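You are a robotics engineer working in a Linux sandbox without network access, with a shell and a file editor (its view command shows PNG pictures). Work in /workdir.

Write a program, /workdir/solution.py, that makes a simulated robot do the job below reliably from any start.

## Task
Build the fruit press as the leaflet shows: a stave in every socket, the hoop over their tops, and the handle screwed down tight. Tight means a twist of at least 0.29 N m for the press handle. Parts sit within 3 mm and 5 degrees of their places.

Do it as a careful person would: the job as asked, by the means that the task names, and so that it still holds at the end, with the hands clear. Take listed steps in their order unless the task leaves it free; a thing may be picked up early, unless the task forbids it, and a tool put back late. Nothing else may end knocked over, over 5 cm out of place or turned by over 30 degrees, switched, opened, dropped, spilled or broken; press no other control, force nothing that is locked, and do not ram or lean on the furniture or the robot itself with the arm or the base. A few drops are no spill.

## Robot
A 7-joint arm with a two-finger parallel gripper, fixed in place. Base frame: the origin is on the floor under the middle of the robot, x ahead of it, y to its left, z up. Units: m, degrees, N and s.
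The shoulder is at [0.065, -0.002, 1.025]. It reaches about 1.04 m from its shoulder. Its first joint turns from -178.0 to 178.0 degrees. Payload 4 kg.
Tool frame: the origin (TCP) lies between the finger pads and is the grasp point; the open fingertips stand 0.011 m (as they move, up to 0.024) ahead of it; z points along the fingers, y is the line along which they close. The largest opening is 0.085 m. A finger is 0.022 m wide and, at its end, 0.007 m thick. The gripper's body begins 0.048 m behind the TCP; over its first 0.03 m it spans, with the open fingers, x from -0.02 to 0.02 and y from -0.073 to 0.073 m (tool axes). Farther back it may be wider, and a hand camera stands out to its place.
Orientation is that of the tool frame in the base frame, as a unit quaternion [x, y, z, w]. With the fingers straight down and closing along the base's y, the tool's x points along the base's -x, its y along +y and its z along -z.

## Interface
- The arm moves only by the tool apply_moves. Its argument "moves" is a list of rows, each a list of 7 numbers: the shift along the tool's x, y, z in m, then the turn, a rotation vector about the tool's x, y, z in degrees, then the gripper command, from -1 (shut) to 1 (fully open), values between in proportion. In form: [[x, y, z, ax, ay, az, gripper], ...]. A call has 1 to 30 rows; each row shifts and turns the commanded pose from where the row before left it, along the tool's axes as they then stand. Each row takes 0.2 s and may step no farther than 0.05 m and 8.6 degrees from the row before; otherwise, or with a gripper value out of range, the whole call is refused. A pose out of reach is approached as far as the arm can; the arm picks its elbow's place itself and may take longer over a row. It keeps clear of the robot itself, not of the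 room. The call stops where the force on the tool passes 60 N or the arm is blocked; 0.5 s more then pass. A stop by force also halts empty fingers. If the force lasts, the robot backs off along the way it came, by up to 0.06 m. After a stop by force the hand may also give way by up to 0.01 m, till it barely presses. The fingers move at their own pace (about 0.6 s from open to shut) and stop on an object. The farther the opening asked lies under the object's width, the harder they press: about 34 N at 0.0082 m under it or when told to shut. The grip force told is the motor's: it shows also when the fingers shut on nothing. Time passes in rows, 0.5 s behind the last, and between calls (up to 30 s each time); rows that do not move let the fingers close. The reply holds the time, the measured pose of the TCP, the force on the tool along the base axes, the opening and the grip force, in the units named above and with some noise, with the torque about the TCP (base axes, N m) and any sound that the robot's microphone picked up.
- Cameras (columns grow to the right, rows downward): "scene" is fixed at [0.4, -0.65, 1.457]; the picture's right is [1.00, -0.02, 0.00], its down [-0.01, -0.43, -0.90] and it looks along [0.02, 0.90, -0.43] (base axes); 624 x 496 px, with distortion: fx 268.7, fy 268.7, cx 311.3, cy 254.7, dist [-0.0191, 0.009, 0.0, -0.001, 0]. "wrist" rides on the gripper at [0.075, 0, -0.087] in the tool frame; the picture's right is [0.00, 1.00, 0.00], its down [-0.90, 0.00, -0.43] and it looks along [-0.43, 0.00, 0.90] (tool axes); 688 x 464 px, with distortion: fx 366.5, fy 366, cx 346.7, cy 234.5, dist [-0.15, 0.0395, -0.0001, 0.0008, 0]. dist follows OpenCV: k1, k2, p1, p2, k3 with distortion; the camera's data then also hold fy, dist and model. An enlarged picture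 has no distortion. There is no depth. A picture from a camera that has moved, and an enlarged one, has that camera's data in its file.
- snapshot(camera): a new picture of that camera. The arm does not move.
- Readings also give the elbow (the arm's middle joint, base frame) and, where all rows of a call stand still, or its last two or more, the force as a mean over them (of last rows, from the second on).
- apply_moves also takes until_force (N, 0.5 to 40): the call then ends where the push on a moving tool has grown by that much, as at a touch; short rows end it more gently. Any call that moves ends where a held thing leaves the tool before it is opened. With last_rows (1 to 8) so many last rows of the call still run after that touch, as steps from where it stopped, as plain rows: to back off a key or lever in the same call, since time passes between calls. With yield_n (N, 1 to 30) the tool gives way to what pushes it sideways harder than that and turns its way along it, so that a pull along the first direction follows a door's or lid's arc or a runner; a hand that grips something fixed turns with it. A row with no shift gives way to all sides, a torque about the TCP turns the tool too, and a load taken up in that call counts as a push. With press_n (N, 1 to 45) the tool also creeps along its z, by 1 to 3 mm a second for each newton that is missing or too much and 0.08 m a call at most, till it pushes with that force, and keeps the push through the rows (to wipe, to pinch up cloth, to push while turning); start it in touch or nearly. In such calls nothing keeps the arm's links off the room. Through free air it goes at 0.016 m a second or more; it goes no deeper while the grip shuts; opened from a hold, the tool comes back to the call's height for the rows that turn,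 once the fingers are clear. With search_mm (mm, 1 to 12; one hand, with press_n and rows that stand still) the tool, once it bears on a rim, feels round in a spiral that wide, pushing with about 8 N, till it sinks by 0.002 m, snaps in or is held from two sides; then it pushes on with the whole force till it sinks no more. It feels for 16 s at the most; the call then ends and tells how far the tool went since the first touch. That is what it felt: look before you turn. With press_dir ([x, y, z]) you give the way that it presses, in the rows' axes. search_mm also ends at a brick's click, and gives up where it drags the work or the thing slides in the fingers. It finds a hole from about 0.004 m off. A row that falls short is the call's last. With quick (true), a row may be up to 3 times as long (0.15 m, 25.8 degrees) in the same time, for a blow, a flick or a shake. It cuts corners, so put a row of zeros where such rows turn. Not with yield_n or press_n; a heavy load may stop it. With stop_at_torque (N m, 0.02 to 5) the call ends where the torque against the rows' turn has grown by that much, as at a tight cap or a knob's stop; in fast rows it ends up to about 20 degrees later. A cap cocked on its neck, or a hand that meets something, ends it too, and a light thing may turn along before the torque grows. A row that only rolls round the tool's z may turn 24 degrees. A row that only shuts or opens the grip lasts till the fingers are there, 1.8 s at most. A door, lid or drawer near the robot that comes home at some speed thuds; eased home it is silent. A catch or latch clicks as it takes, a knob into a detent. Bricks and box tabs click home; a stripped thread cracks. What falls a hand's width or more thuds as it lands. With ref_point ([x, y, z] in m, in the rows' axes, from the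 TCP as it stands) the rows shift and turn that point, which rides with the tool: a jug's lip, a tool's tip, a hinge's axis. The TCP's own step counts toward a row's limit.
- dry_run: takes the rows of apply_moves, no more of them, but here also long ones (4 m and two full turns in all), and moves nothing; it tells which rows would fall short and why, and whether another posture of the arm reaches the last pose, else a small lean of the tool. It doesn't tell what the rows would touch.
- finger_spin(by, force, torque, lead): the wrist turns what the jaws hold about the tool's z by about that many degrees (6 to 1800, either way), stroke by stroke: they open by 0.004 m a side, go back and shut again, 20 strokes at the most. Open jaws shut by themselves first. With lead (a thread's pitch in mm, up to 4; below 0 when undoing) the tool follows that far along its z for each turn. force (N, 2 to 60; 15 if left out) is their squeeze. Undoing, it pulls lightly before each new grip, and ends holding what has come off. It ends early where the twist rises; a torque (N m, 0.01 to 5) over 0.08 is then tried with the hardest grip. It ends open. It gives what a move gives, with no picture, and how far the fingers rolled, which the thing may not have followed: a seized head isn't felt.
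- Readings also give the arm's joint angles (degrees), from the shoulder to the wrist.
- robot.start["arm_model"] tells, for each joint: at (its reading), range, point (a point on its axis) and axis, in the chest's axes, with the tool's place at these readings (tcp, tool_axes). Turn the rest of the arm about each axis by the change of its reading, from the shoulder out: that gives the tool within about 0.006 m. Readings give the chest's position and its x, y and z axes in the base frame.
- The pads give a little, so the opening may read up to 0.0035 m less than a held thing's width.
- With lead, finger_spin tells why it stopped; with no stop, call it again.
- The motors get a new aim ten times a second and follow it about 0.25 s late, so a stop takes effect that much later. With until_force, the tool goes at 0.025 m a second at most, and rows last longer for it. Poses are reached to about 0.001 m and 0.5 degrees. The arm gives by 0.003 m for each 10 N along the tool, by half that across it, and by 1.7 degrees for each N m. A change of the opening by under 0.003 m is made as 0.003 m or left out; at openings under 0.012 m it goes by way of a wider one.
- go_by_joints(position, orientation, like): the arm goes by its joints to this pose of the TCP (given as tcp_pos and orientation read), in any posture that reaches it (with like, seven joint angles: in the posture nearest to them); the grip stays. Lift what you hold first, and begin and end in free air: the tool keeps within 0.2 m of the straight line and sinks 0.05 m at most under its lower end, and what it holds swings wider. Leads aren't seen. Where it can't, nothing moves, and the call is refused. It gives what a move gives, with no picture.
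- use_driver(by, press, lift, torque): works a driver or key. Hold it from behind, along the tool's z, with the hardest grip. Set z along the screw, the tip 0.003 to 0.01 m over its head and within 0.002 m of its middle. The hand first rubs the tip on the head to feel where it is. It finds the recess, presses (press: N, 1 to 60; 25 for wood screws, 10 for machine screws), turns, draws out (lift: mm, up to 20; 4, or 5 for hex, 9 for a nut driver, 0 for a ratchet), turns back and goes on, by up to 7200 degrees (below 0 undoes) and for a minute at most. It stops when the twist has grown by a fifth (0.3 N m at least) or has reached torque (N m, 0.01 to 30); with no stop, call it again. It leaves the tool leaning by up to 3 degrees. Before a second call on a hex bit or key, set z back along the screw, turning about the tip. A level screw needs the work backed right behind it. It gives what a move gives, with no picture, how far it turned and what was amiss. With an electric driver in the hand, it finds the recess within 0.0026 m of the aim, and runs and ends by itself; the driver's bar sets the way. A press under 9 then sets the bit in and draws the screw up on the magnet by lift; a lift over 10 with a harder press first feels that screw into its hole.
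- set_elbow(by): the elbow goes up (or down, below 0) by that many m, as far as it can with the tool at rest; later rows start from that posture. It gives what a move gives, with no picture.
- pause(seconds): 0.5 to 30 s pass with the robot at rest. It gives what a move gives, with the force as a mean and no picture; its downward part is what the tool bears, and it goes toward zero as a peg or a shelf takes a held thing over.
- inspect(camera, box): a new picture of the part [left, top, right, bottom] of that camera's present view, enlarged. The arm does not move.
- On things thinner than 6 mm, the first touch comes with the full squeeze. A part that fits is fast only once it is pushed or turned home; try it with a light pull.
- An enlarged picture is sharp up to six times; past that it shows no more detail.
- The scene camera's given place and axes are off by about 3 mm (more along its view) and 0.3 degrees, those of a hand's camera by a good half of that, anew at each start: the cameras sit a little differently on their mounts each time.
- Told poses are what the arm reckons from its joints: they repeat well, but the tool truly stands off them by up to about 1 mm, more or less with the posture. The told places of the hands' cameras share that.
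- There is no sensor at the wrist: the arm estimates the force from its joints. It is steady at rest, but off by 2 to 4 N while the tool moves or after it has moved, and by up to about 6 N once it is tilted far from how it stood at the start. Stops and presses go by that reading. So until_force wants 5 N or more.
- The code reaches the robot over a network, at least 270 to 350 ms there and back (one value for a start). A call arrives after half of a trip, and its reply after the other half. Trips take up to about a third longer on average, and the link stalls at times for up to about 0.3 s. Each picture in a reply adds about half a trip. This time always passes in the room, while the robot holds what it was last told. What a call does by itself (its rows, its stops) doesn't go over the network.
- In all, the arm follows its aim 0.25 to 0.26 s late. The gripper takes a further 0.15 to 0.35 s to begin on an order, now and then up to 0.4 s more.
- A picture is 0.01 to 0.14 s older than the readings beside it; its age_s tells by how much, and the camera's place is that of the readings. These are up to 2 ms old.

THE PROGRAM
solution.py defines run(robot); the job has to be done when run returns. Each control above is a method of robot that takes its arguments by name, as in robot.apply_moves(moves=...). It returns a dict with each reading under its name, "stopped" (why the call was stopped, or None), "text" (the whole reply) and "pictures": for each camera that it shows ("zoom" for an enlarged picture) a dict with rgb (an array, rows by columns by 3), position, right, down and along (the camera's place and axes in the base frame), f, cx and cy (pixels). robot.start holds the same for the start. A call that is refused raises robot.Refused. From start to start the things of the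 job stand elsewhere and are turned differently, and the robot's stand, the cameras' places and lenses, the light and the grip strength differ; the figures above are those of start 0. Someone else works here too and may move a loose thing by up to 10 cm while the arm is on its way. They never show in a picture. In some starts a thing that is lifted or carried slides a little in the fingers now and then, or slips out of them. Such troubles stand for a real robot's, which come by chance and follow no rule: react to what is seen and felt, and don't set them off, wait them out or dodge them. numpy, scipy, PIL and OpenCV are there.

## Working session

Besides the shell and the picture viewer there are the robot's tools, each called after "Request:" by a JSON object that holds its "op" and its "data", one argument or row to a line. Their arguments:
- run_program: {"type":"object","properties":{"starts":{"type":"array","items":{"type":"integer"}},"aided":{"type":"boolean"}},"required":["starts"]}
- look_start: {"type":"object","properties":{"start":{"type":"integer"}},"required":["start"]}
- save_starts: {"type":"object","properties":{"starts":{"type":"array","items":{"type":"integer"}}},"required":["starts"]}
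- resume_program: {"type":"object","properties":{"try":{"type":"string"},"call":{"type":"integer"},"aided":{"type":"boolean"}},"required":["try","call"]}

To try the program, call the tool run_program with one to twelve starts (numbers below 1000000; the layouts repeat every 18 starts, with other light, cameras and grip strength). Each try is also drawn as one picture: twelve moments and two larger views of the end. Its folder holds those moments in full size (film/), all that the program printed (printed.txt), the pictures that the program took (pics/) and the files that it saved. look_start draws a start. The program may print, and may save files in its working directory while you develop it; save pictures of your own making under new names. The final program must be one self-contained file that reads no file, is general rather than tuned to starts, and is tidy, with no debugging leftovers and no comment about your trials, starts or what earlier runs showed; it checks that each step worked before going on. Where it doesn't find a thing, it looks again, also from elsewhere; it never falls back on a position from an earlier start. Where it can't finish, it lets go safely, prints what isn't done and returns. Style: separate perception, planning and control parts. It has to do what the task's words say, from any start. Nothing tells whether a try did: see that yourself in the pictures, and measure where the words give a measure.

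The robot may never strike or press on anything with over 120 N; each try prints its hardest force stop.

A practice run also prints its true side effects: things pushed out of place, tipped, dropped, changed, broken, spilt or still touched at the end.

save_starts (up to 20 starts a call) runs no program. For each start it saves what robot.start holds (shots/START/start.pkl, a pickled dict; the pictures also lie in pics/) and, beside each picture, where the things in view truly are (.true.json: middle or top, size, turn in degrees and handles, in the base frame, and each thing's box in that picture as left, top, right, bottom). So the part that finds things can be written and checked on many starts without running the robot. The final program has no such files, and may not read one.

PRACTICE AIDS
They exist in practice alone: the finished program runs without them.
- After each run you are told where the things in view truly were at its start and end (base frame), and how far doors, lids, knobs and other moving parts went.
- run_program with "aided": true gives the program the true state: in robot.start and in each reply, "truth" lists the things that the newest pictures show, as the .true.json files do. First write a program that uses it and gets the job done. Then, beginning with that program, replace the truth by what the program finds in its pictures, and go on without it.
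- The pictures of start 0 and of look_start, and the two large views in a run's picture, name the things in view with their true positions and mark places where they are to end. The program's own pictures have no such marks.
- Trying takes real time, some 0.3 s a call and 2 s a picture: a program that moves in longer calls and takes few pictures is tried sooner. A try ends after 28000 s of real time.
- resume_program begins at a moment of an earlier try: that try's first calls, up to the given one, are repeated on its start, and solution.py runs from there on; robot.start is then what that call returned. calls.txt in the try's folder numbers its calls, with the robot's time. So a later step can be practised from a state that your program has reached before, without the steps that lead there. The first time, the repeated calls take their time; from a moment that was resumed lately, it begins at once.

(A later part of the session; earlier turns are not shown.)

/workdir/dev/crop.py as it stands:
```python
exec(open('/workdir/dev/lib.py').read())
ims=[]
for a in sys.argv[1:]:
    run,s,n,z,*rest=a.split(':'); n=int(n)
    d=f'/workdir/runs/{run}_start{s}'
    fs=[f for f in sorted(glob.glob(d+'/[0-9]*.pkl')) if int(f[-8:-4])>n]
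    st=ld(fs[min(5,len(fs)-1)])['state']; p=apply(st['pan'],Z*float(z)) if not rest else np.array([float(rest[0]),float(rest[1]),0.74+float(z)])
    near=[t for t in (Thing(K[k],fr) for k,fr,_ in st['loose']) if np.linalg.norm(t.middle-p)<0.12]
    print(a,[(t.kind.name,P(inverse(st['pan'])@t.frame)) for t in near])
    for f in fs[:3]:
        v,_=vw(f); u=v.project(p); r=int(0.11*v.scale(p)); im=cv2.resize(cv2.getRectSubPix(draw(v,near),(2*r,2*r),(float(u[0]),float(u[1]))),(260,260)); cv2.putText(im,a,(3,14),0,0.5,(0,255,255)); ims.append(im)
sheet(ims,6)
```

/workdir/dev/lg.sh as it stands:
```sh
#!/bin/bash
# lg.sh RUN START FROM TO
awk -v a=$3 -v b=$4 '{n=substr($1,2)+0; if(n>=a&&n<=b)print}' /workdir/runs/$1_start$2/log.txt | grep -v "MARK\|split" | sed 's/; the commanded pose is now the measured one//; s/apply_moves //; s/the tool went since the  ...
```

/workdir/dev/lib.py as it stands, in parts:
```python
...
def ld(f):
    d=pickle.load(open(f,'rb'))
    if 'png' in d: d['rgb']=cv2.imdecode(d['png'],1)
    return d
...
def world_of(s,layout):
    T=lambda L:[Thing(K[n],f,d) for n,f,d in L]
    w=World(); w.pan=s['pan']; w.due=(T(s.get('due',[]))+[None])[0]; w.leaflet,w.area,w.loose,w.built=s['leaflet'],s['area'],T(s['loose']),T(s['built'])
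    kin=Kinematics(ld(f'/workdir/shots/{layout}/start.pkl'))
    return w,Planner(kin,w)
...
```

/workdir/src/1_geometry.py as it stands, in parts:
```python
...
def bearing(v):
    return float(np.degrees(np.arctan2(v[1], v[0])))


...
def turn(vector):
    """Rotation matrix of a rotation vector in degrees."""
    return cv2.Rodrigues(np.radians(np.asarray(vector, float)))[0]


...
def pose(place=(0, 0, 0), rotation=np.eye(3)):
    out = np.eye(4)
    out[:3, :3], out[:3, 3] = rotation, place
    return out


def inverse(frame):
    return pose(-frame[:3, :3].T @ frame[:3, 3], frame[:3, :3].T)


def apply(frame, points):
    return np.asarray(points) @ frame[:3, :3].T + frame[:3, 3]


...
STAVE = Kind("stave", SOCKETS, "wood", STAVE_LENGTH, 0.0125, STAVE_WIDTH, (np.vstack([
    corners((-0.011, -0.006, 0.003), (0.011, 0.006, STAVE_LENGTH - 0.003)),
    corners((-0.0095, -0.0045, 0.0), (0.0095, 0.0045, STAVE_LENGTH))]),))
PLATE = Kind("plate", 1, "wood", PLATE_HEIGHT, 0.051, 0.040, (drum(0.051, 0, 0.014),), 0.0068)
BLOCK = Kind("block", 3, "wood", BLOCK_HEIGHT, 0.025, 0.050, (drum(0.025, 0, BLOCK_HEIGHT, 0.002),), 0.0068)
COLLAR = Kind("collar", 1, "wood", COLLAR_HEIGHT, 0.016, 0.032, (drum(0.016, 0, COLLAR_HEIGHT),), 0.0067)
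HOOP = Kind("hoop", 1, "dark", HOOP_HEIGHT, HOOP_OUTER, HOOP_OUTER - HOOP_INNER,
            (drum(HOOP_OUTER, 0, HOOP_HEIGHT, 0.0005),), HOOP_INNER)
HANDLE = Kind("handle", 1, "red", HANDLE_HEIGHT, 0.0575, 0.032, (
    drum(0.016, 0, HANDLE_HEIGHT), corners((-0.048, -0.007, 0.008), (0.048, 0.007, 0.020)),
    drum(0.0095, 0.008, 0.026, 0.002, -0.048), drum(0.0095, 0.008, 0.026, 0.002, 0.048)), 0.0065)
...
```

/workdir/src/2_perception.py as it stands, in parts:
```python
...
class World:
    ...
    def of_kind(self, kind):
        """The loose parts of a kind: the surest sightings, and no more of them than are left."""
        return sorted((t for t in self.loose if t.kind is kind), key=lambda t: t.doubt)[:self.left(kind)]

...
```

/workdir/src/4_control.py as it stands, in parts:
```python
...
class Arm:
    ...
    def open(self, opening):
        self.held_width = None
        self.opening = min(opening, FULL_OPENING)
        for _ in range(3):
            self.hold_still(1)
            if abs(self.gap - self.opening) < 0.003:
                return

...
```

View /workdir/pics/m.png

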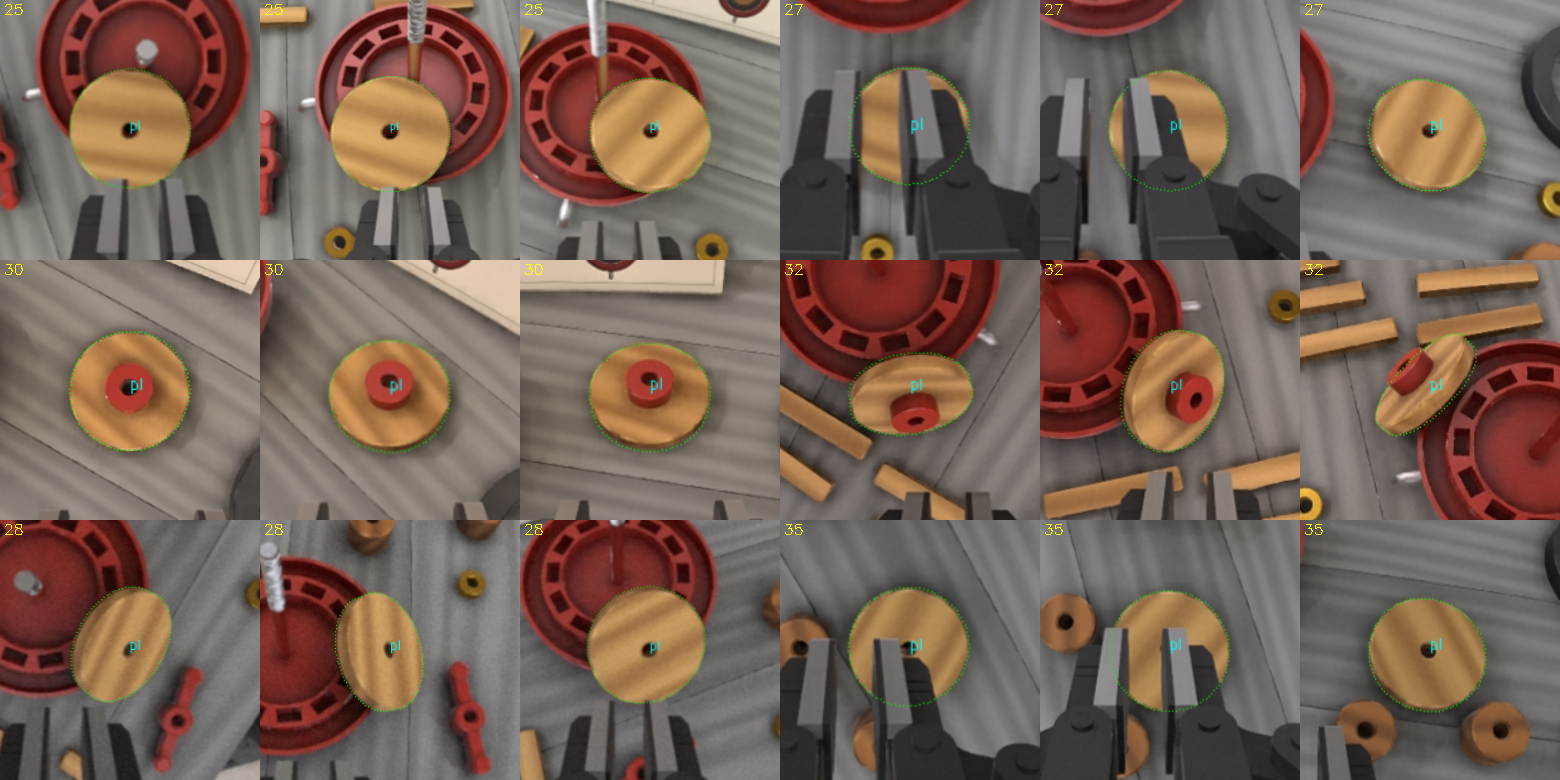

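```bash
cd /workdir && sed -i "s#/0\*.pkl#/[0-9]*.pkl#" dev/crop.py && python3 dev/crop.py 027:22:249:0.1 027:18:311:0.1 027:18:339:0.1 027:22:280:0.1 027:19:771:0.15 027:19:1096:0.18; bash dev/lg.sh 027 22 249 301 120 | grep -v "seat\|loose"; bash dev/lg.sh 027 18 311 341 120 | grep -v "seat\|loose"
```

```text
027:22:249:0.1 []
027:18:311:0.1 []
027:18:339:0.1 []
027:22:280:0.1 [('stave', '[77.6 46.7 50. ] yaw -45.6 lean 40.4')]
027:19:771:0.15 []
027:19:1096:0.18 []
[249 561s] DROP stave 7 [ 77.  43. 139.]
[251 564s] SETBACK the part slipped out of the fingers
[253 568s] examine [702.  68. 770.] ['stave']
[261 592s]   hunt stave 103 [1.92 1.91 1.87 1.84 1.84] [686.  36. 839.]
[261 592s]   stray [703.   63.6 790.9] yaw -42.7 lean 37.5 [ 9  6  0 25] [16  8  0 25]
[261 592s]   missing ['stave']
[271 612s] examine [625.  25. 770.] ['stave']
[279 639s]   hunt stave 140 [2.36 2.35 2.33 2.3  2.29] [685.  32. 841.]
[279 639s]   stray [703.1  70.9 790.3] yaw -46.1 lean 40.4 [19 24 12  3] [20 28 12  5]
[279 639s]   missing []
[279 639s] take stave [455. 234. 746.] tilt 35 q [ 20.  61.   0.  60. -14.  91. 159.] cost 1.2
[283 648s]   seen [-0.19 -1.93  0.  ] -0.0 0.98 0.9816123265514599
[289 662s] put [686.6 196.8 740.3] yaw -135.0 lean 0.0 q [42. 57.  0. 76. 65. 65. 53.] cost 1.4
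[290 662s]   hold [-0.58 -0.77 -0.34] [ 0.15 -1.42 -0.05] 0.94
[291 666s]   down [-0.4  0.1 -0.5] yaw 0.1 lean 0.3 [-0.9 -0.3  1.3]
[293 668s] take stave [687. 197. 803.] tilt 0 q [17. 55.  0. 41.  0. 84. 28.] cost 0.6
[297 675s]   seen [-1.91  2.97  0.  ] 0.1 1.0 0.8502286585365854
[301 682s] SETBACK no pose within reach is clear
[311 696s] DROP stave 8 [ 76.  57. 138.]
[313 699s] SETBACK the part slipped out of the fingers
[315 703s] examine [509. 348. 771.] ['stave']
[323 727s]   hunt stave 86 [1.97 1.94 1.92 1.92 1.91] [539. 340. 846.]
[323 727s]   stray [508.6 337.4 788.4] yaw 60.1 lean 27.2 [13  4  5 19] [14  9 13 23]
[323 727s]   missing []
[323 727s] take stave [537. 341. 844.] tilt 59 q [  8.  32.   0. 115.  82. -47. -62.] cost 2.7
[327 742s]   seen [ 1.46 -1.12  0.  ] -7.0 0.5 None
[327 742s]   rivals [] 0.006801703724600585
[327 742s] SETBACK the stave does not lie as it did
[327 742s] examine [537. 341. 771.] ['stave']
[336 776s]   hunt stave 87 [2.02 1.96 1.94 1.93 1.89] [545. 341. 843.]
[336 776s]   stray [514.9 333.8 790.6] yaw 166.3 lean 27.5 [ 5 18  3 20] [10 25  7 20]
[336 776s]   missing []
[336 776s] take stave [544. 337. 846.] tilt 10 q [ 35.  58.   0.  28.   1. 104. 135.] cost 5.4
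[339 784s]   seen [-86.37  16.33   0.  ] 0.8 0.0 0.0
[339 784s]   rivals [] 0.04
[339 784s] SETBACK the stave does not lie as it did
[339 784s] examine [544. 337. 771.] ['stave']
```

View /workdir/pics/m.png

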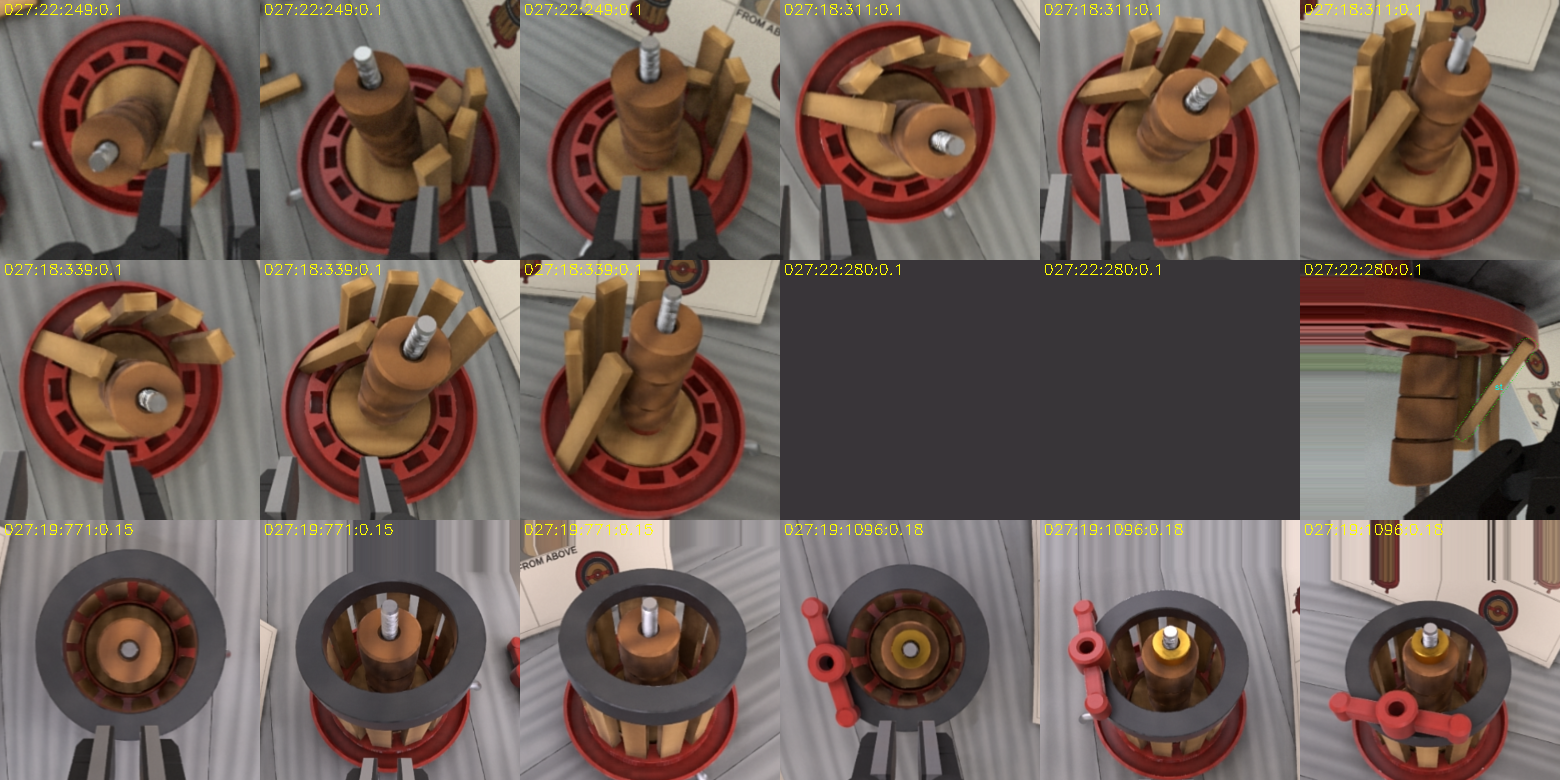

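```bash
cd /workdir && nproc && cat > dev/layouts.py <<'EOF'
exec(open('/workdir/dev/lib.py').read())
W={}
for d in sorted(glob.glob('/workdir/runs/02[356]_*')):
    s=int(d.split('start')[1])%18
    W[s]=ld(d+'/state_00.pkl')
pickle.dump(W,open('/workdir/dev/layouts.pkl','wb'))
for s in sorted(W):
    w,pl=world_of(W[s],s); sh=pl.kin.shoulder; T=pose(w.pan[:3,3],turn(Z*45*round(bearing(w.leaflet[:3,0])/45)))
    pol=lambda p:(round(np.linalg.norm((p-sh)[:2]),2),round(bearing(p-sh)))
    rng=lambda k:'%.2f-%.2f/%d..%d'%(*np.percentile([pol(t.middle)[0] for t in w.of_kind(k)],[0,100]),*np.percentile([pol(t.middle)[1] for t in w.of_kind(k)],[0,100]))
    print(s,apply(inverse(T),sh),round(bearing(T[:3,0])),'pan %.2f/%d'%pol(w.pan[:3,3]),'leaf',apply(inverse(T),w.leaflet[:3,3])[:2],'st',rng(STAVE),'bl',rng(BLOCK),*['%s %.2f/%d'%(k.name[:2],*pol(w.of_kind(k)[0].middle)) for k in (PLATE,HOOP,COLLAR,HANDLE)])
EOF
python3 dev/layouts.py
```

```text
2
0 [-0.62  0.14  0.28] 45 pan 0.64/32 leaf [0.19 0.09] st 0.46-0.81/48..81 bl 0.54-0.65/4..15 pl 0.74/17 ho 0.87/10 co 0.42/41 ha 0.44/29
1 [-0.57  0.1   0.28] 45 pan 0.58/35 leaf [0.2  0.05] st 0.42-0.74/51..83 bl 0.57-0.71/-8..17 pl 0.69/19 ho 0.77/8 co 0.51/3 ha 0.39/28
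2 [-0.53 -0.01  0.28] 0 pan 0.53/1 leaf [0.15 0.03] st 0.41-0.70/17..48 bl 0.39-0.59/-47..-39 pl 0.47/-23 ho 0.73/-37 co 0.50/-35 ha 0.33/-4
3 [-0.58 -0.01  0.28] 0 pan 0.58/1 leaf [0.18 0.03] st 0.46-0.77/15..50 bl 0.40-0.57/-44..-22 pl 0.56/-19 ho 0.78/-26 co 0.49/-40 ha 0.38/-9
4 [-0.57 -0.02  0.28] 0 pan 0.57/2 leaf [0.15 0.  ] st 0.46-0.81/15..47 bl 0.44-0.67/-36..-23 pl 0.61/-19 ho 0.87/-22 co 0.47/-33 ha 0.36/-5
5 [-0.56  0.2   0.28] 0 pan 0.60/-19 leaf [0.23 0.03] st 0.44-0.71/-7..26 bl 0.64-0.82/-56..-41 pl 0.79/-32 ho 0.94/-39 co 0.73/-44 ha 0.43/-27
6 [-0.59 -0.14  0.28] 0 pan 0.61/13 leaf [ 0.13 -0.11] st 0.51-0.86/26..53 bl 0.43-0.51/-29..29 pl 0.63/-6 ho 0.69/-25 co 0.45/-20 ha 0.41/-3
7 [-0.59  0.05  0.28] 0 pan 0.59/-5 leaf [ 0.17 -0.  ] st 0.42-0.80/7..39 bl 0.38-0.57/-49..-24 pl 0.62/-29 ho 0.86/-35 co 0.53/-21 ha 0.43/-14
8 [-0.55  0.31  0.28] 45 pan 0.63/16 leaf [ 0.21 -0.  ] st 0.41-0.68/24..60 bl 0.70-0.81/-11..-4 pl 0.82/5 ho 0.98/-2 co 0.62/-3 ha 0.47/8
9 [-0.55  0.08  0.28] 45 pan 0.55/37 leaf [ 0.19 -0.  ] st 0.38-0.66/53..89 bl 0.47-0.67/1..14 pl 0.66/20 ho 0.79/12 co 0.67/9 ha 0.34/35
10 [-0.52 -0.04  0.28] 0 pan 0.53/4 leaf [0.13 0.06] st 0.40-0.72/20..47 bl 0.36-0.50/-42..-17 pl 0.60/-17 ho 0.67/-36 co 0.33/-13 ha 0.35/13
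11 [-0.61 -0.09  0.28] 45 pan 0.62/53 leaf [ 0.14 -0.13] st 0.51-0.83/65..95 bl 0.44-0.61/3..49 pl 0.60/33 ho 0.74/16 co 0.50/26 ha 0.43/61
12 [-0.64  0.    0.28] 45 pan 0.64/45 leaf [ 0.19 -0.05] st 0.49-0.76/57..85 bl 0.41-0.73/0..35 pl 0.75/30 ho 0.82/16 co 0.54/25 ha 0.42/50
13 [-0.62  0.    0.28] 0 pan 0.62/0 leaf [ 0.18 -0.1 ] st 0.48-0.79/12..42 bl 0.50-0.73/-40..-23 pl 0.70/-16 ho 0.88/-31 co 0.58/-37 ha 0.44/-13
14 [-0.55  0.16  0.28] -45 pan 0.57/-62 leaf [0.13 0.02] st 0.38-0.69/-47..-10 bl 0.56-0.66/-99..-85 pl 0.67/-76 ho 0.83/-85 co 0.38/-69 ha 0.28/-49
15 [-0.55 -0.04  0.28] 45 pan 0.55/50 leaf [ 0.24 -0.05] st 0.47-0.78/62..90 bl 0.42-0.64/7..26 pl 0.69/29 ho 0.87/19 co 0.47/19 ha 0.55/25
16 [-0.6  -0.02  0.28] 0 pan 0.60/2 leaf [0.18 0.09] st 0.51-0.82/14..46 bl 0.43-0.60/-44..15 pl 0.65/-18 ho 0.78/-28 co 0.52/-24 ha 0.42/-21
17 [-0.56  0.05  0.28] 0 pan 0.57/-5 leaf [0.13 0.09] st 0.44-0.77/10..46 bl 0.47-0.61/-45..-27 pl 0.65/-24 ho 0.78/-36 co 0.53/-49 ha 0.36/-7
```

```bash
cd /workdir; wc -l src/*.py; cat dev/fin.sh; cat dev/mk.sh; cat dev/sub.py
```

```text
   330 src/1_geometry.py
   856 src/2_perception.py
   472 src/3_planning.py
   153 src/4_control.py
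   582 src/5_job.py
  2393 total
#!/bin/bash
cd /workdir; cat src/[0-9]_*.py | grep -v '#DEV$' > solution.py; python3 -c "import solution"; python3 dev/names.py all; wc solution.py
#!/bin/bash
cd /workdir; cat src/[0-9]_*.py dev/hooks.py dev/$1.py > solution.py; python3 -c "import solution"; python3 dev/names.py
def sub(p,old,new):
    s=open(p).read(); assert s.count(old)==1,(p,old,s.count(old)); open(p,'w').write(s.replace(old,new))
def swap(p,first,after,new):
    s=open(p).read(); i=s.index(first); j=s.index(after,i+1) if after else len(s); open(p,'w').write(s[:i]+new+s[j:])
G,P,L,C,J=[f'/workdir/src/{n}.py' for n in ('1_geometry','2_perception','3_planning','4_control','5_job')]
```

```bash
cd /workdir; cat src/5_job.py
```

```text
# =====================================================================================
# The job
# =====================================================================================

TIGHT = 0.6  # N m; twice what is asked, as the arm only estimates the twist
IN_PLACE = 0.45  # the share of a part's edges that a picture must show in its seat


class Job:
    """Carries the steps out and checks each of them."""

    def __init__(self, robot):
        self.robot = robot
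        self.arm = Arm(robot)
        self.eyes = Eyes(robot, self.arm)
        self.kin = Kinematics(robot.start)
        self.world = World()
        self.planner = Planner(self.kin, self.world)
        self.held = None
        self.tight = False

    # ---- getting about and looking

    def travel(self, goal):
        """Takes the hand through free air to an Approach's entry."""
        if goal is None:
            raise NoWay("no pose within reach is clear")
        for _ in range(4):
            solids = hand_solids(self.arm.gap) + (part_solids(self.held.kind, self.held.frame) if self.held else ())
            stops = self.planner.route(self.arm.q, goal, solids, self.held is not None)
            if stops is None or not self.planner.allowed(goal.q):
                break
            try:
                for tool, q in stops:
                    self.swing(tool, q)
                return
            except self.robot.Refused:
                log("refused", q)  #DEV
                self.planner.barred.append(q)
        self.planner.barred.append(goal.q)
        raise NoWay("no clear way was found")

    def swing(self, tool, q, splits=3):
        """One straight move of the joints; one that the robot refuses is made in halves."""
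        try:
            if self.arm.by_joints(tool, q):
                raise Setback("the arm was stopped on its way")
        except self.robot.Refused:
            log("  split", self.arm.q, q)  #DEV
            if not splits:
                raise
            halfway = (self.arm.q + q) / 2
            self.swing(self.kin.chain(halfway)[0], halfway, splits - 1)
            self.swing(tool, q, splits - 1)

    def in_hand(self):
        return Thing(self.held.kind, self.arm.tool @ self.held.frame)

    def look(self):
        """Takes a wide picture and brings the list of loose parts up to date. Gives it and the parts in it."""
        view = self.eyes.wide()
        hidden = view.hidden(self.world.press_pieces() + (self.in_hand().pieces() if self.held else []))
        things = find_things(view, self.world.table, hidden)
        self.world.take_in(view, hidden, things)
        show("look", view, things, hidden)  #DEV
        return view, things

    def go_to_see(self, point, distance, sides=None, slant=0):
        """Aims the hand camera at a point; tells whether it got there.

        sides are the ways in which it may look, as angles from the line of reach, the wanted one first.
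        """
        headings = None if sides is None else bearing(point - self.kin.shoulder) + np.array(sides)
        for _ in range(2):
            try:
                self.travel(self.planner.viewpoint(point, distance, self.arm.q, self.arm.gap, self.held, headings, slant))
                return True
            except NoWay:
                pass
        return False

    def look_around(self, point):
        """Pictures of a place from above and from all sides within reach."""
        s = 1 if self.arm.q[6] > 0 else -1
        stations = ((None, 0), ((90 * s, 60 * s), 30), ((0, 25, -25), 35), ((-90 * s, -60 * s), 30), ((-150 * s,), 20))
        return [self.look()[0] for sides, slant in stations if self.go_to_see(point, 0.4, sides, slant)]

    def seek_pan(self):
        """The rough middle of the pan's rim, from the scene camera or else from a sweep of the hand camera."""
        middle = spot_pan(self.eyes.scene())
        for heading in (60, 30, 0, -30, -60):
            if middle is None:
                tool = pose(self.kin.shoulder + direction(heading) * 0.45 + Z * 0.14, attitude(heading, 40))
                self.swing(tool, self.kin.postures(tool)[0])
                middle = spot_pan(self.eyes.wide())
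        if middle is None:
            raise Setback("the pan was not found")
        return middle

    def study_pan(self):
        """Finds the pan, and measures it and the hand camera's mounting from several sides."""
        world = self.world
        world.pan = pose(self.seek_pan() - Z * (RIM_TOP - 0.03))
        s = 1 if self.arm.q[6] > 0 else -1
        wides, closes = [], []
        for sides, distance, slant in (((125, 105, 45), 0.42, 0), ((90, 70), 0.33, 35), ((0,), 0.38, 10),
                                       ((-90, -70), 0.33, 35), ((-90, -70, -45), 0.33, 0)):
            if not any(self.go_to_see(apply(world.pan, Z * RIM_TOP), distance, [s * side], slant) for side in sides):
                continue
            self.arm.hold_still(1)
            wide = self.eyes.wide()
            if not wides:
                around = np.vstack([circle(r, 0, 200) for r in np.arange(0.12, 0.3, 0.02)])
                around = apply(world.pan, around[around @ unit(world.pan[:3, 3] * [1, 1, 0]) < 0.05])
                self.eyes.white = white_balance(wide.picture, wide.project(around))
            pan = find_pan(wide, world.pan if wides else None)
            if pan is not None:
                world.pan = pan
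                wides.append(wide)
                closes.append(self.eyes.enlarged(wide, apply(pan, circle(PAN_RADIUS, RIM_TOP))))
        if len(closes) < 3:
            raise Setback("the pan was not recognised")
        self.eyes.mount, pan = calibrate(closes, world.pan)
        for view in wides + closes:
            view.remount(self.eyes.mount)
        world.pan = face_spout(wides, pan)
        world.leaflet = find_leaflet(wides, pan)
        log("mount", self.eyes.mount, "pan", P(self.world.pan), "leaflet", None if self.world.leaflet is None else P(self.world.leaflet), "white", self.eyes.white)  #DEV
        for view in closes:  #DEV
            log("  view", P(fit_pan(view, self.world.pan, spread=(5, 5, 5, 2))[0]))  #DEV

    def survey(self, stations):
        """Pictures of the table at places given as (to the left of, behind) the pan."""
        pan = self.world.pan[:3, 3]
        back = direction(bearing(pan)) if self.world.leaflet is None else self.world.leaflet[:3, 0]
        return [self.look()[0] for left, behind in stations
                if self.go_to_see(pan + np.cross(Z, back) * left + back * behind, 0.48)]

    def examine(self, place):
        point = np.r_[place[:2], self.world.table + 0.03]
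        log("examine", (point * 1000).round(), [k.name for k in self.world.missing()])  #DEV
        self.world.reconcile(self.look_around(point), point)
        log("  missing", [k.name for k in self.world.missing()])  #DEV

    def take_stock(self, place=None):
        """Looks for the parts not accounted for: round a place, over the table, at odd patches and in the pan."""
        world = self.world
        if place is not None:
            self.examine(place)
        for stations in (((0.38, 0.03), (0.38, -0.16), (0.0, -0.2), (-0.36, -0.16), (-0.36, 0.06)),
                         ((-0.56, 0.0), (-0.2, -0.3), (0.2, -0.3), (0.56, 0.0))):
            if world.missing():
                for odd in world.unexplained(self.survey(stations))[:3] + [world.pan[:3, 3]]:
                    if world.missing():
                        self.examine(odd)
        if world.area is None:
            world.note_area()
        log("loose", [(t.kind.name, t.middle[:2].round(3).tolist()) for t in self.world.loose])  #DEV

    def pan_in(self, view, guess, reach=0.003):
        """The pan's pose as a picture shows it near a guess, and the number of edges that bear it out."""
        in_front = self.world.press_pieces(guess)[1:] + (self.in_hand().pieces() if self.held else [])
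        pan, share, count = fit_pan(view, guess, reach, in_front, spread=(10, 10, 0.001, 3))
        log("  pan", (pan - guess)[:3, 3] * 1000, round(wrap(bearing(pan[:3, 0]) - bearing(guess[:3, 0])), 2), round(share, 2), count)  #DEV
        return pan, count if share > 0.6 and count > 25 else 0

    def locate_pan(self):
        """Looks at the pan from a little way off; if it has moved, measures it anew from two more sides."""
        world, found, views = self.world, [], []
        for sides in (None, (90, 60), (-90, -60)):
            rim = apply(world.pan, Z * RIM_TOP)
            if not self.go_to_see(rim, 0.38, sides, 25):
                continue
            view = self.eyes.wide()
            show("pan", view, (), None, world.pan)  #DEV
            pan, count = self.pan_in(view, world.pan)
            if count and not found and apart(pan, world.pan) < 0.0025:
                return
            middle = None if count else spot_pan(view)
            if middle is not None:
                middle = view.on_level(view.project(middle), rim[2]) - Z * RIM_TOP
                pan, count = max((self.pan_in(view, pose(middle, turn(Z * yaw) @ world.pan[:3, :3]), 0.012)
                                  for yaw in range(-15, 15, 5)), key=lambda fit: fit[1])
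            if count:
                world.pan = pan
                found.append(pan)
                views.append(view)
        if not found:
            raise Setback("the pan was not found again")
        world.pan = face_spout(views, rigid(np.mean(found[-2:], 0)), all_pieces(world.press_parts()))

    def check_hold(self, view, enough=0.92):
        """Measures how the held part sits in the fingers; tells whether the picture showed that."""
        frame, share = fit_hold(view, self.held, enough)
        pads, d = Z * (fingertip(self.arm.gap) - 0.01), frame @ inverse(self.held.frame)  #DEV
        log("  hold", (apply(d, pads) - pads) * 1000, turn_vector(d[:3, :3]), round(share, 2))  #DEV
        show("hold", view, [Thing(self.held.kind, view.tool @ frame)], None, self.world.pan)  #DEV
        if share > 0.55:
            self.held = Thing(self.held.kind, frame)
        return share > 0.55

    # ---- taking, bringing and letting go

    def take(self, kind, tilts):
        """Picks up a loose part of a kind with one of the tilts, moving it to a handier place first if need be."""
        for _ in range(5):
            if not self.world.of_kind(kind):
                self.take_stock()
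            how, plan, thing = self.planner.fetch(kind, tilts, self.arm.q)
            if how is None:
                break
            if how == "drag":
                self.drag(plan, thing)
                continue
            self.pick_up(plan, thing)
            if how == "use":
                return
            self.put_down(self.planner.handier_place(self.held, tilts, self.arm.q, self.arm.gap))
        raise Setback(f"no {kind.name} can be taken", next((t.middle for t in self.world.of_kind(kind)), None))

    def go_to_part(self, plan, thing):
        """Goes to a plan's entry and looks whether the part is still there. Gives the part and the way as seen."""
        world = self.world
        if abs(self.arm.opening - plan.opening) > 0.002:
            self.arm.open(plan.opening)
        self.travel(plan)
        view, things = self.look()
        hidden = world.explained(view, thing) | hidden_by_pan(view, world.pan, thing)
        seen, share = sighting(view, thing.kind, thing.frame, hidden, 0.006)
        log("  seen", (seen.middle - thing.middle) * 1000, turn_vector(seen.frame[:3, :3] @ thing.frame[:3, :3].T)[2].round(1), round(share, 2), presence(view, seen, hidden))  #DEV
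        show("seen", view, [seen], hidden)  #DEV
        world.forget(thing)
        rivals = [sighting(view, t.kind, t.frame, hidden, 0.002)[1] for t in things
                  if same_part(t, seen) and np.linalg.norm(t.middle - seen.middle) > 0.004]
        way = [seen.frame @ inverse(thing.frame) @ tool for tool in plan.way]
        if (share < max([0.55] + rivals) or shown_gone(view, seen, hidden)
                or Obstacles(world).room(way[-1], hand_solids(plan.opening)) < 0):
            log("  rivals", rivals, Obstacles(self.world).room(way[-1], hand_solids(plan.opening)))  #DEV
            raise Setback(f"the {thing.kind.name} does not lie as it did", thing.middle)
        return seen, way

    def pick_up(self, plan, thing):
        """Grips a part, lifts it clear and looks whether it sits in the fingers as it should."""
        arm, kind = self.arm, thing.kind
        log("take", kind.name, (thing.middle * 1000).round(), "tilt", round(180 - lean(plan.tool)), "q", plan.q.round(), "cost", round(plan.cost, 1))  #DEV
        seen, way = self.go_to_part(plan, thing)
        stopped = arm.line(way[1], way[-1], speed=0.025, until_force=10)
        width = STAVE_THICK if kind is STAVE and abs(way[-1][:3, 1] @ seen.frame[:3, 1]) > 0.7 else kind.grip_width
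        if not stopped and arm.grip(width):
            frame = inverse(arm.aim) @ seen.frame
            self.held = Thing(kind, frame if kind is HOOP else shifted(frame, -Y * apply(frame, kind.middle)[1]))
            care = {"until_force": 12, "speed": 0.025} if apart(pose(seen.middle), self.world.pan) < 0.13 else {}
            out = self.planner.way_out(self.held, arm.aim, arm.q)
            if not arm.line(*out, **care) and fit_hold(self.eyes.wide(), self.held, 0.6)[1] > 0.5:
                return
            arm.line(*out[-2::-1], way[-1], speed=0.025, until_force=8)
        self.release(plan.opening)
        arm.line(way[0])
        raise Setback(f"the fingers did not get a good hold of the {kind.name}", thing.middle)

    def drag(self, plan, thing):
        """Drags a part over the table under the fingertips, and looks where it has got to."""
        log("drag", thing.kind.name, (thing.middle * 1000).round(), ((plan.tool - plan.entry)[:3, 3] * 1000).round(), "tilt", round(180 - lean(plan.tool)))  #DEV
        _, way = self.go_to_part(plan, thing)
        stroke = (way[-1] - way[0])[:3, 3] * [1, 1, 0]
        if not self.arm.line(way[1], shifted(way[-1], Z * 0.002 - stroke), speed=0.025, until_force=8):
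            self.arm.wipe(stroke, 7)
        self.arm.rise(0.06, speed=0.06)
        self.examine(thing.middle + stroke)

    def put_down(self, plan):
        """Sets the held part on the table as planned, and draws the hand back."""
        self.travel(plan)
        thing = Thing(self.held.kind, plan.tool @ self.held.frame)
        log("put", P(thing.frame), "q", plan.q.round(), "cost", round(plan.cost, 1))  #DEV
        self.check_hold(self.look()[0])
        if self.lower(thing.frame, [(0.006, 0.025), (-0.001, 0.008)], 6) > 0.005:
            self.arm.rise(0.03)
            raise Setback(f"the {thing.kind.name} met something before the table")
        self.release(plan.opening)
        self.world.add(thing)
        self.arm.line(shifted(self.arm.aim @ pose(-Z * 0.04), Z * 0.04))

    def lay_aside(self):
        """Lowers the held part, however it sits in the fingers, onto a bare place and lets go. Gives the place."""
        plan = self.planner.any_place(self.held, self.arm.q, self.arm.gap)
        self.travel(plan)
        self.arm.line(plan.tool, speed=0.02, until_force=6)
        place = self.in_hand().middle
        log("aside", P(self.in_hand().frame))  #DEV
        self.release(plan.opening)
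        self.arm.line(shifted(self.arm.aim @ pose(-Z * 0.04), Z * 0.04))
        return place

    def bring(self, seat, offset, yaws, opening=None):
        """Carries the held part to an offset from a seat in the pan's frame, and checks pan and hold there.

        Gives the seat in the base frame, turned by the chosen one of the yaws, and the opening to let go with.
        """
        world = self.world
        for located in (False, True):
            plan = self.planner.placement(self.held, world.pan @ seat, offset, yaws, self.arm.q, opening)
            self.travel(plan)
            log("bring", self.held.kind.name, "q", plan.q.round(), "cost", round(plan.cost, 1))  #DEV
            chosen = plan.tool @ self.held.frame
            view = self.eyes.wide()
            self.check_hold(view)
            pan, count = self.pan_in(view, world.pan)
            if count > 70 and apart(pan, world.pan) < 0.0025:
                return pan @ inverse(world.pan) @ chosen, plan.opening
            in_front = self.in_hand().pieces() + [apply(world.pan, PAN_PIECES[1])]
            if located or (count <= 70 and wood_in_place(view, world.press_parts(), in_front)):
                return chosen, plan.opening
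            self.locate_pan()

    def release(self, opening):
        self.arm.open(opening)
        self.held = None

    def over(self, seat, height):
        """The tool pose that holds the part at a height over a seat."""
        return shifted(seat, Z * height) @ inverse(self.held.frame)

    def height_over(self, seat):
        return (self.in_hand().frame - seat)[2, 3]

    def lower(self, seat, legs, force):
        """Lowers the held part toward a seat by (height, speed) legs, until it bears. Gives the height left."""
        heights, speeds = zip(*legs)
        self.arm.line(*[self.over(seat, height) for height in heights], speed=speeds, until_force=force)
        log("  down", P(inverse(seat) @ self.in_hand().frame), self.arm.force)  #DEV
        return self.height_over(seat)

    def fit_in(self, seat, legs, force, home):
        """Lowers the held part to less than home over its seat, feeling for the way wherever it bears before that.

        Gives the height left. Where it finds no way, it lifts the part off again.
        """
        hover = self.arm.aim[2, 3]
        seat = shifted(seat, SPOIL())  #DEV
        height = self.lower(seat, legs, force)
        for _ in range(4):
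            if not home < height < legs[0][0]:
                break
            self.arm.feel_in(9)
            log("  felt", P(inverse(seat) @ self.in_hand().frame), (self.in_hand().frame - seat)[:3, 3] * 1000, self.arm.force)  #DEV
            if self.height_over(seat) > height - 0.0015:
                break
            seat = shifted(seat, (self.in_hand().frame - seat)[:3, 3] * [1, 1, 0])
            self.arm.rise(0.003, speed=0.02)
            log("  eased", (self.arm.aim - self.arm.tool)[:3, 3] * 1000, self.arm.force)  #DEV
            height = self.lower(seat, legs[-1:], force)
        if height > home:
            self.arm.rise(hover - self.arm.aim[2, 3], speed=0.05)
            raise Setback(f"the {self.held.kind.name} did not go home")
        return height

    def peck_in(self, seat, mouth):
        """Lowers the held stave into a socket of that depth; where it bears on the mouth, tries again beside it."""
        arm = self.arm
        seat = shifted(seat, SPOIL())  #DEV
        above = shifted(arm.aim, (seat - self.in_hand().frame)[:3, 3] * [1, 1, 0]
                        + Z * max(mouth + 0.006 - self.height_over(seat), 0))
        if not arm.line(above, speed=0.025, until_force=10):
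            for aside in [0 * X, *(direction(angle) * 0.0018 for angle in (90, 270, 0, 180))]:
                height = self.lower(seat @ pose(aside), [(mouth + 0.004, 0.02), (-0.004, 0.01)], 10)
                if height < 0.008:
                    return
                if not mouth - 0.005 < height < mouth + 0.003:
                    break
                arm.rise(0.006, speed=0.03)
        arm.rise(above[2, 3] + 0.005 - arm.aim[2, 3], speed=0.05)
        raise Setback("the stave did not go into its socket")

    def confirm(self):
        """Looks whether the part that was just let go sits in its place, and counts it as built in."""
        world = self.world
        seat, view = world.placed(world.due), self.eyes.wide()
        share = world.share_seen([view], world.due)
        log("  confirm", round(share, 2))  #DEV
        show("after", view, [seat])  #DEV
        if share < IN_PLACE:
            raise Setback(f"the {seat.kind.name} is not seen in its place", seat.middle)
        world.build_in()

    # ---- the steps

    def thread_on(self, part):
        """Lowers a plate, block or collar down the spindle onto what is there."""
        top = SPINDLE_TOP - part.frame[2, 3]
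        if self.held is None:
            tilts = (0, 15, 30, 36, 42, 50, 56, 62)
            self.take(part.kind, self.planner.usable_tilts(self.world.placed(part), top + 0.02, tilts, self.arm.q))
        seat, opening = self.bring(part.frame, Z * (top + 0.02), Planner.HEADINGS)
        self.fit_in(seat, [(top + 0.005, 0.025), (-0.003, 0.01)], 7, 0.004)
        self.release(opening)
        self.arm.line(self.arm.aim @ pose(-Z * 0.07))
        self.confirm()

    def set_stave(self, part):
        """Stands a stave on its end, takes it again by its top and puts it into a socket."""
        for _ in range(3):
            if self.held is None:
                self.take(STAVE, {35: 0.0, 30: 0.1, 40: 0.1, 25: 0.4, 45: 0.3, 52: 0.8})
            if self.held.frame[2, 2] > 0:
                self.held = self.held.flipped()
            if self.held.frame[2, 2] < -0.96 and self.arm.held_width == STAVE_THICK:
                break
            self.put_down(self.planner.standing_place(self.held, self.arm.q))
        else:
            raise Setback("no stave could be taken by its top")
        depth = RING_TOP - PAN_FLOOR
        seat, opening = self.bring(part.frame, Z * (depth + 0.014) - Y * 0.022, (0, 180), STAVE_THICK + 0.008)
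        self.peck_in(seat, depth)
        self.release(opening)
        self.arm.rise(0.04)
        self.confirm()

    def lay_hoop(self, part):
        """Lays the hoop over the staves' tops."""
        rise = SPINDLE_TOP + 0.018 - HOOP_SEAT
        if self.held is None:
            self.take(HOOP, self.planner.usable_tilts(self.world.placed(part), rise, (20, 30, 40, 50, 58), self.arm.q))
        seat, opening = self.bring(part.frame, Z * rise, Planner.HEADINGS, HOOP.grip_width + 0.008)
        self.fit_in(seat, [(0.022, 0.025), (-0.003, 0.006)], 8, 0.003)
        self.release(opening)
        self.arm.line(self.arm.aim @ pose(-Z * 0.07), speed=0.06)
        self.confirm()

    def start_handle(self, part):
        """Sets the handle on the spindle's thread and gives it its first half turn."""
        world = self.world
        top = SPINDLE_TOP - HANDLE_SEAT
        if self.held is None:
            self.take(HANDLE, {0: 0.0})
        heading = bearing(world.pan[:3, 3] - self.kin.shoulder) + 90
        yaw = heading - bearing(attitude(0) @ self.held.frame[:3, 0]) - bearing(world.pan[:3, 0])
        seat, _ = self.bring(pose(Z * HANDLE_SEAT), Z * (top + 0.02), [yaw])
        self.fit_in(seat, [(top + 0.004, 0.025), (0.004, 0.005)], 5, THREAD_LENGTH + 0.004)
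        self.arm.roll(180, 6, THREAD_PITCH, self.held.frame @ pose(rotation=turn(X * 180)), stop_at_torque=0.4)
        log("  started", P(inverse(seat) @ self.in_hand().frame), self.arm.force)  #DEV
        part.frame[:3, :3] = turn(Z * bearing((inverse(world.pan) @ self.in_hand().frame)[:3, 0]))
        self.release(HANDLE.grip_width + 0.012)
        self.arm.rise(0.03)
        self.confirm()

    def sight_handle(self):
        """Goes above the handle on the spindle and measures how it is turned. Gives the correction, or None."""
        world, arm = self.world, self.arm
        handle = world.press_parts()[-1]
        if apart(arm.aim, handle.frame) > 0.015 or lean(arm.aim) < 170:
            away = bearing(world.pan[:3, 3] - self.kin.shoulder)
            above = pinch(handle.middle, away, 0, HANDLE.grip_width, handle.frame[2, 3] + 0.04)
            arm.open(HANDLE.grip_width + 0.012)
            self.travel(self.planner.choose([Approach([above], arm.opening, 0.0)], arm.q, Obstacles(world)))
        view = self.eyes.wide()
        angle = handle_turn(view, handle)
        world.built[-1].frame[:3, :3] = turn(Z * (angle or 0)) @ world.built[-1].frame[:3, :3]
        show("handle", view, world.press_parts()[-1:])  #DEV
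        return angle

    def grip_handle(self):
        """Winds the wrist back above the handle, and takes it by its hub. Gives the stroke that is then free."""
        world, arm = self.world, self.arm
        handle = world.press_parts()[-1]
        away = bearing(world.pan[:3, 3] - self.kin.shoulder)
        heading = away + 90 + wrap(bearing(handle.frame[:3, 0]) - away - 90 + 40, 180) - 40
        tool = pinch(handle.middle, heading, 0, HANDLE.grip_width, handle.frame[2, 3] + 0.005)
        back = wrap(heading - away) - wrap(bearing(arm.aim[:3, 0]) - away + 30) + 30
        if abs(back) > 1:
            arm.roll(-back, 23)
        if arm.line(shifted(tool, Z * 0.024), tool, speed=0.025, until_force=8) or not arm.grip(HANDLE.grip_width):
            arm.open(HANDLE.grip_width + 0.012)
            arm.line(shifted(tool, Z * 0.03))
            raise Setback("the fingers missed the handle's hub")
        return heading - away + 90

    def screw_handle(self):
        """Turns the handle down, stroke by stroke, until it twice withstands the tightening torque."""
        world, arm = self.world, self.arm
        for _ in range(16):
            self.sight_handle()
            stroke = max(self.grip_handle(), 60)
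            before = arm.aim
            tight = (arm.roll(stroke, 12, THREAD_PITCH * stroke / 360, stop_at_torque=0.25)
                     and arm.roll(50, 2, stop_at_torque=TIGHT) and arm.roll(44, 2, stop_at_torque=TIGHT))
            turned = (bearing(before[:3, 0]) - bearing(arm.aim[:3, 0]) + 10) % 360 - 10
            frame = turned_about(np.zeros(3), -Z * turned) @ world.built[-1].frame
            frame[2, 3] = max(frame[2, 3] - THREAD_PITCH * turned / 360, HANDLE_SEAT)
            world.built[-1].frame = frame
            log("  stroke", round(turned), tight, P(frame), arm.force, (arm.aim - arm.tool)[:3, 3] * 1000, arm.q)  #DEV
            arm.open(HANDLE.grip_width + 0.012)
            arm.rise(0.028)
            if tight and frame[2, 3] > HANDLE_SEAT + 0.003:
                raise Setback("the handle binds above its seat")
            if tight:
                self.tight = True
                self.sight_handle()
                return
        raise Setback("the handle did not get tight")

    def inspect_press(self):
        """Takes the hand clear, and looks from the side whether hoop and handle sit in their places."""
        world = self.world
        if self.go_to_see(apply(world.pan, Z * HOOP_SEAT), 0.3, None, 45):
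            view = self.eyes.wide()
            show("final", view, world.press_parts()[-3:])  #DEV
            log("final", np.array([world.share_seen([view], part) for part in world.built]))  #DEV
            for part in world.built:
                if part.kind in (HOOP, HANDLE) and world.share_seen([view], part) < IN_PLACE:
                    raise Setback(f"the last look does not show the {part.kind.name} in its place")

    # ---- the whole

    def install(self, part):
        if part not in self.world.built:
            self.world.due = part
            {STAVE: self.set_stave, HOOP: self.lay_hoop, HANDLE: self.start_handle}.get(part.kind, self.thread_on)(part)

    def recover(self, trouble, again):
        """Finds out how things stand after a setback; a part that is still held the second time is laid aside."""
        place = getattr(trouble, "place", None)
        if again:
            self.planner.barred.clear()
        if self.held is not None and self.arm.held_width is None:
            place = self.in_hand().middle
            self.release(self.arm.gap + 0.01)
            self.arm.rise(0.04, speed=0.025, until_force=10)
        elif self.held is not None and again:
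            place = self.lay_aside()
        if place is not None:
            self.take_stock(place)

    def attempt(self, step, *args):
        """Carries a step out, trying it again after a setback or a picture that made no sense."""
        troubles = []
        self.planner.barred.clear()
        while len(troubles) < 8:
            try:
                if troubles:
                    self.recover(troubles[-1], len(troubles) % 2 == 0)
                step(*args)
                mark(self, f"{len(self.world.built):02d}")  #DEV
                return
            except (Setback, self.robot.Refused, ValueError, IndexError, cv2.error) as trouble:
                troubles.append(trouble)
                log("SETBACK", trouble if isinstance(trouble, Setback) else __import__("traceback").format_exc())  #DEV
                mark(self, f"setback{_S['n']}")  #DEV
        raise troubles[-1]

    def build(self):
        self.attempt(self.study_pan)
        self.attempt(self.take_stock)
        for part in self.planner.order_of_work():
            self.attempt(self.install, part)
        self.attempt(self.screw_handle)
        self.arm.rise(0.06)
        self.inspect_press()

    def withdraw(self):
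        """Sets down whatever is held and takes the hand clear."""
        with suppress(Exception):
            self.attempt(lambda: self.held and self.lay_aside())
        with suppress(Exception):
            if self.held:
                self.arm.rise(self.world.table + 0.03 - self.arm.aim[2, 3], speed=0.025, until_force=6)
                self.release(self.arm.gap + 0.012)
            self.arm.rise(0.08, speed=0.025, until_force=10)

    def undone(self):
        left = [f"{self.world.left(kind)} x {kind.name}" for kind in KINDS if self.world.left(kind)]
        return left + ([] if self.tight else ["tightening the handle"]) + ["the last check"]


def run(robot):
    job = Job(robot)
    try:
        job.build()
        print("The press is built and its handle is tight.")
    except Exception as trouble:
        job.withdraw()
        print(f"Stopped: {trouble}. Not done: {', '.join(job.undone())}.")
```

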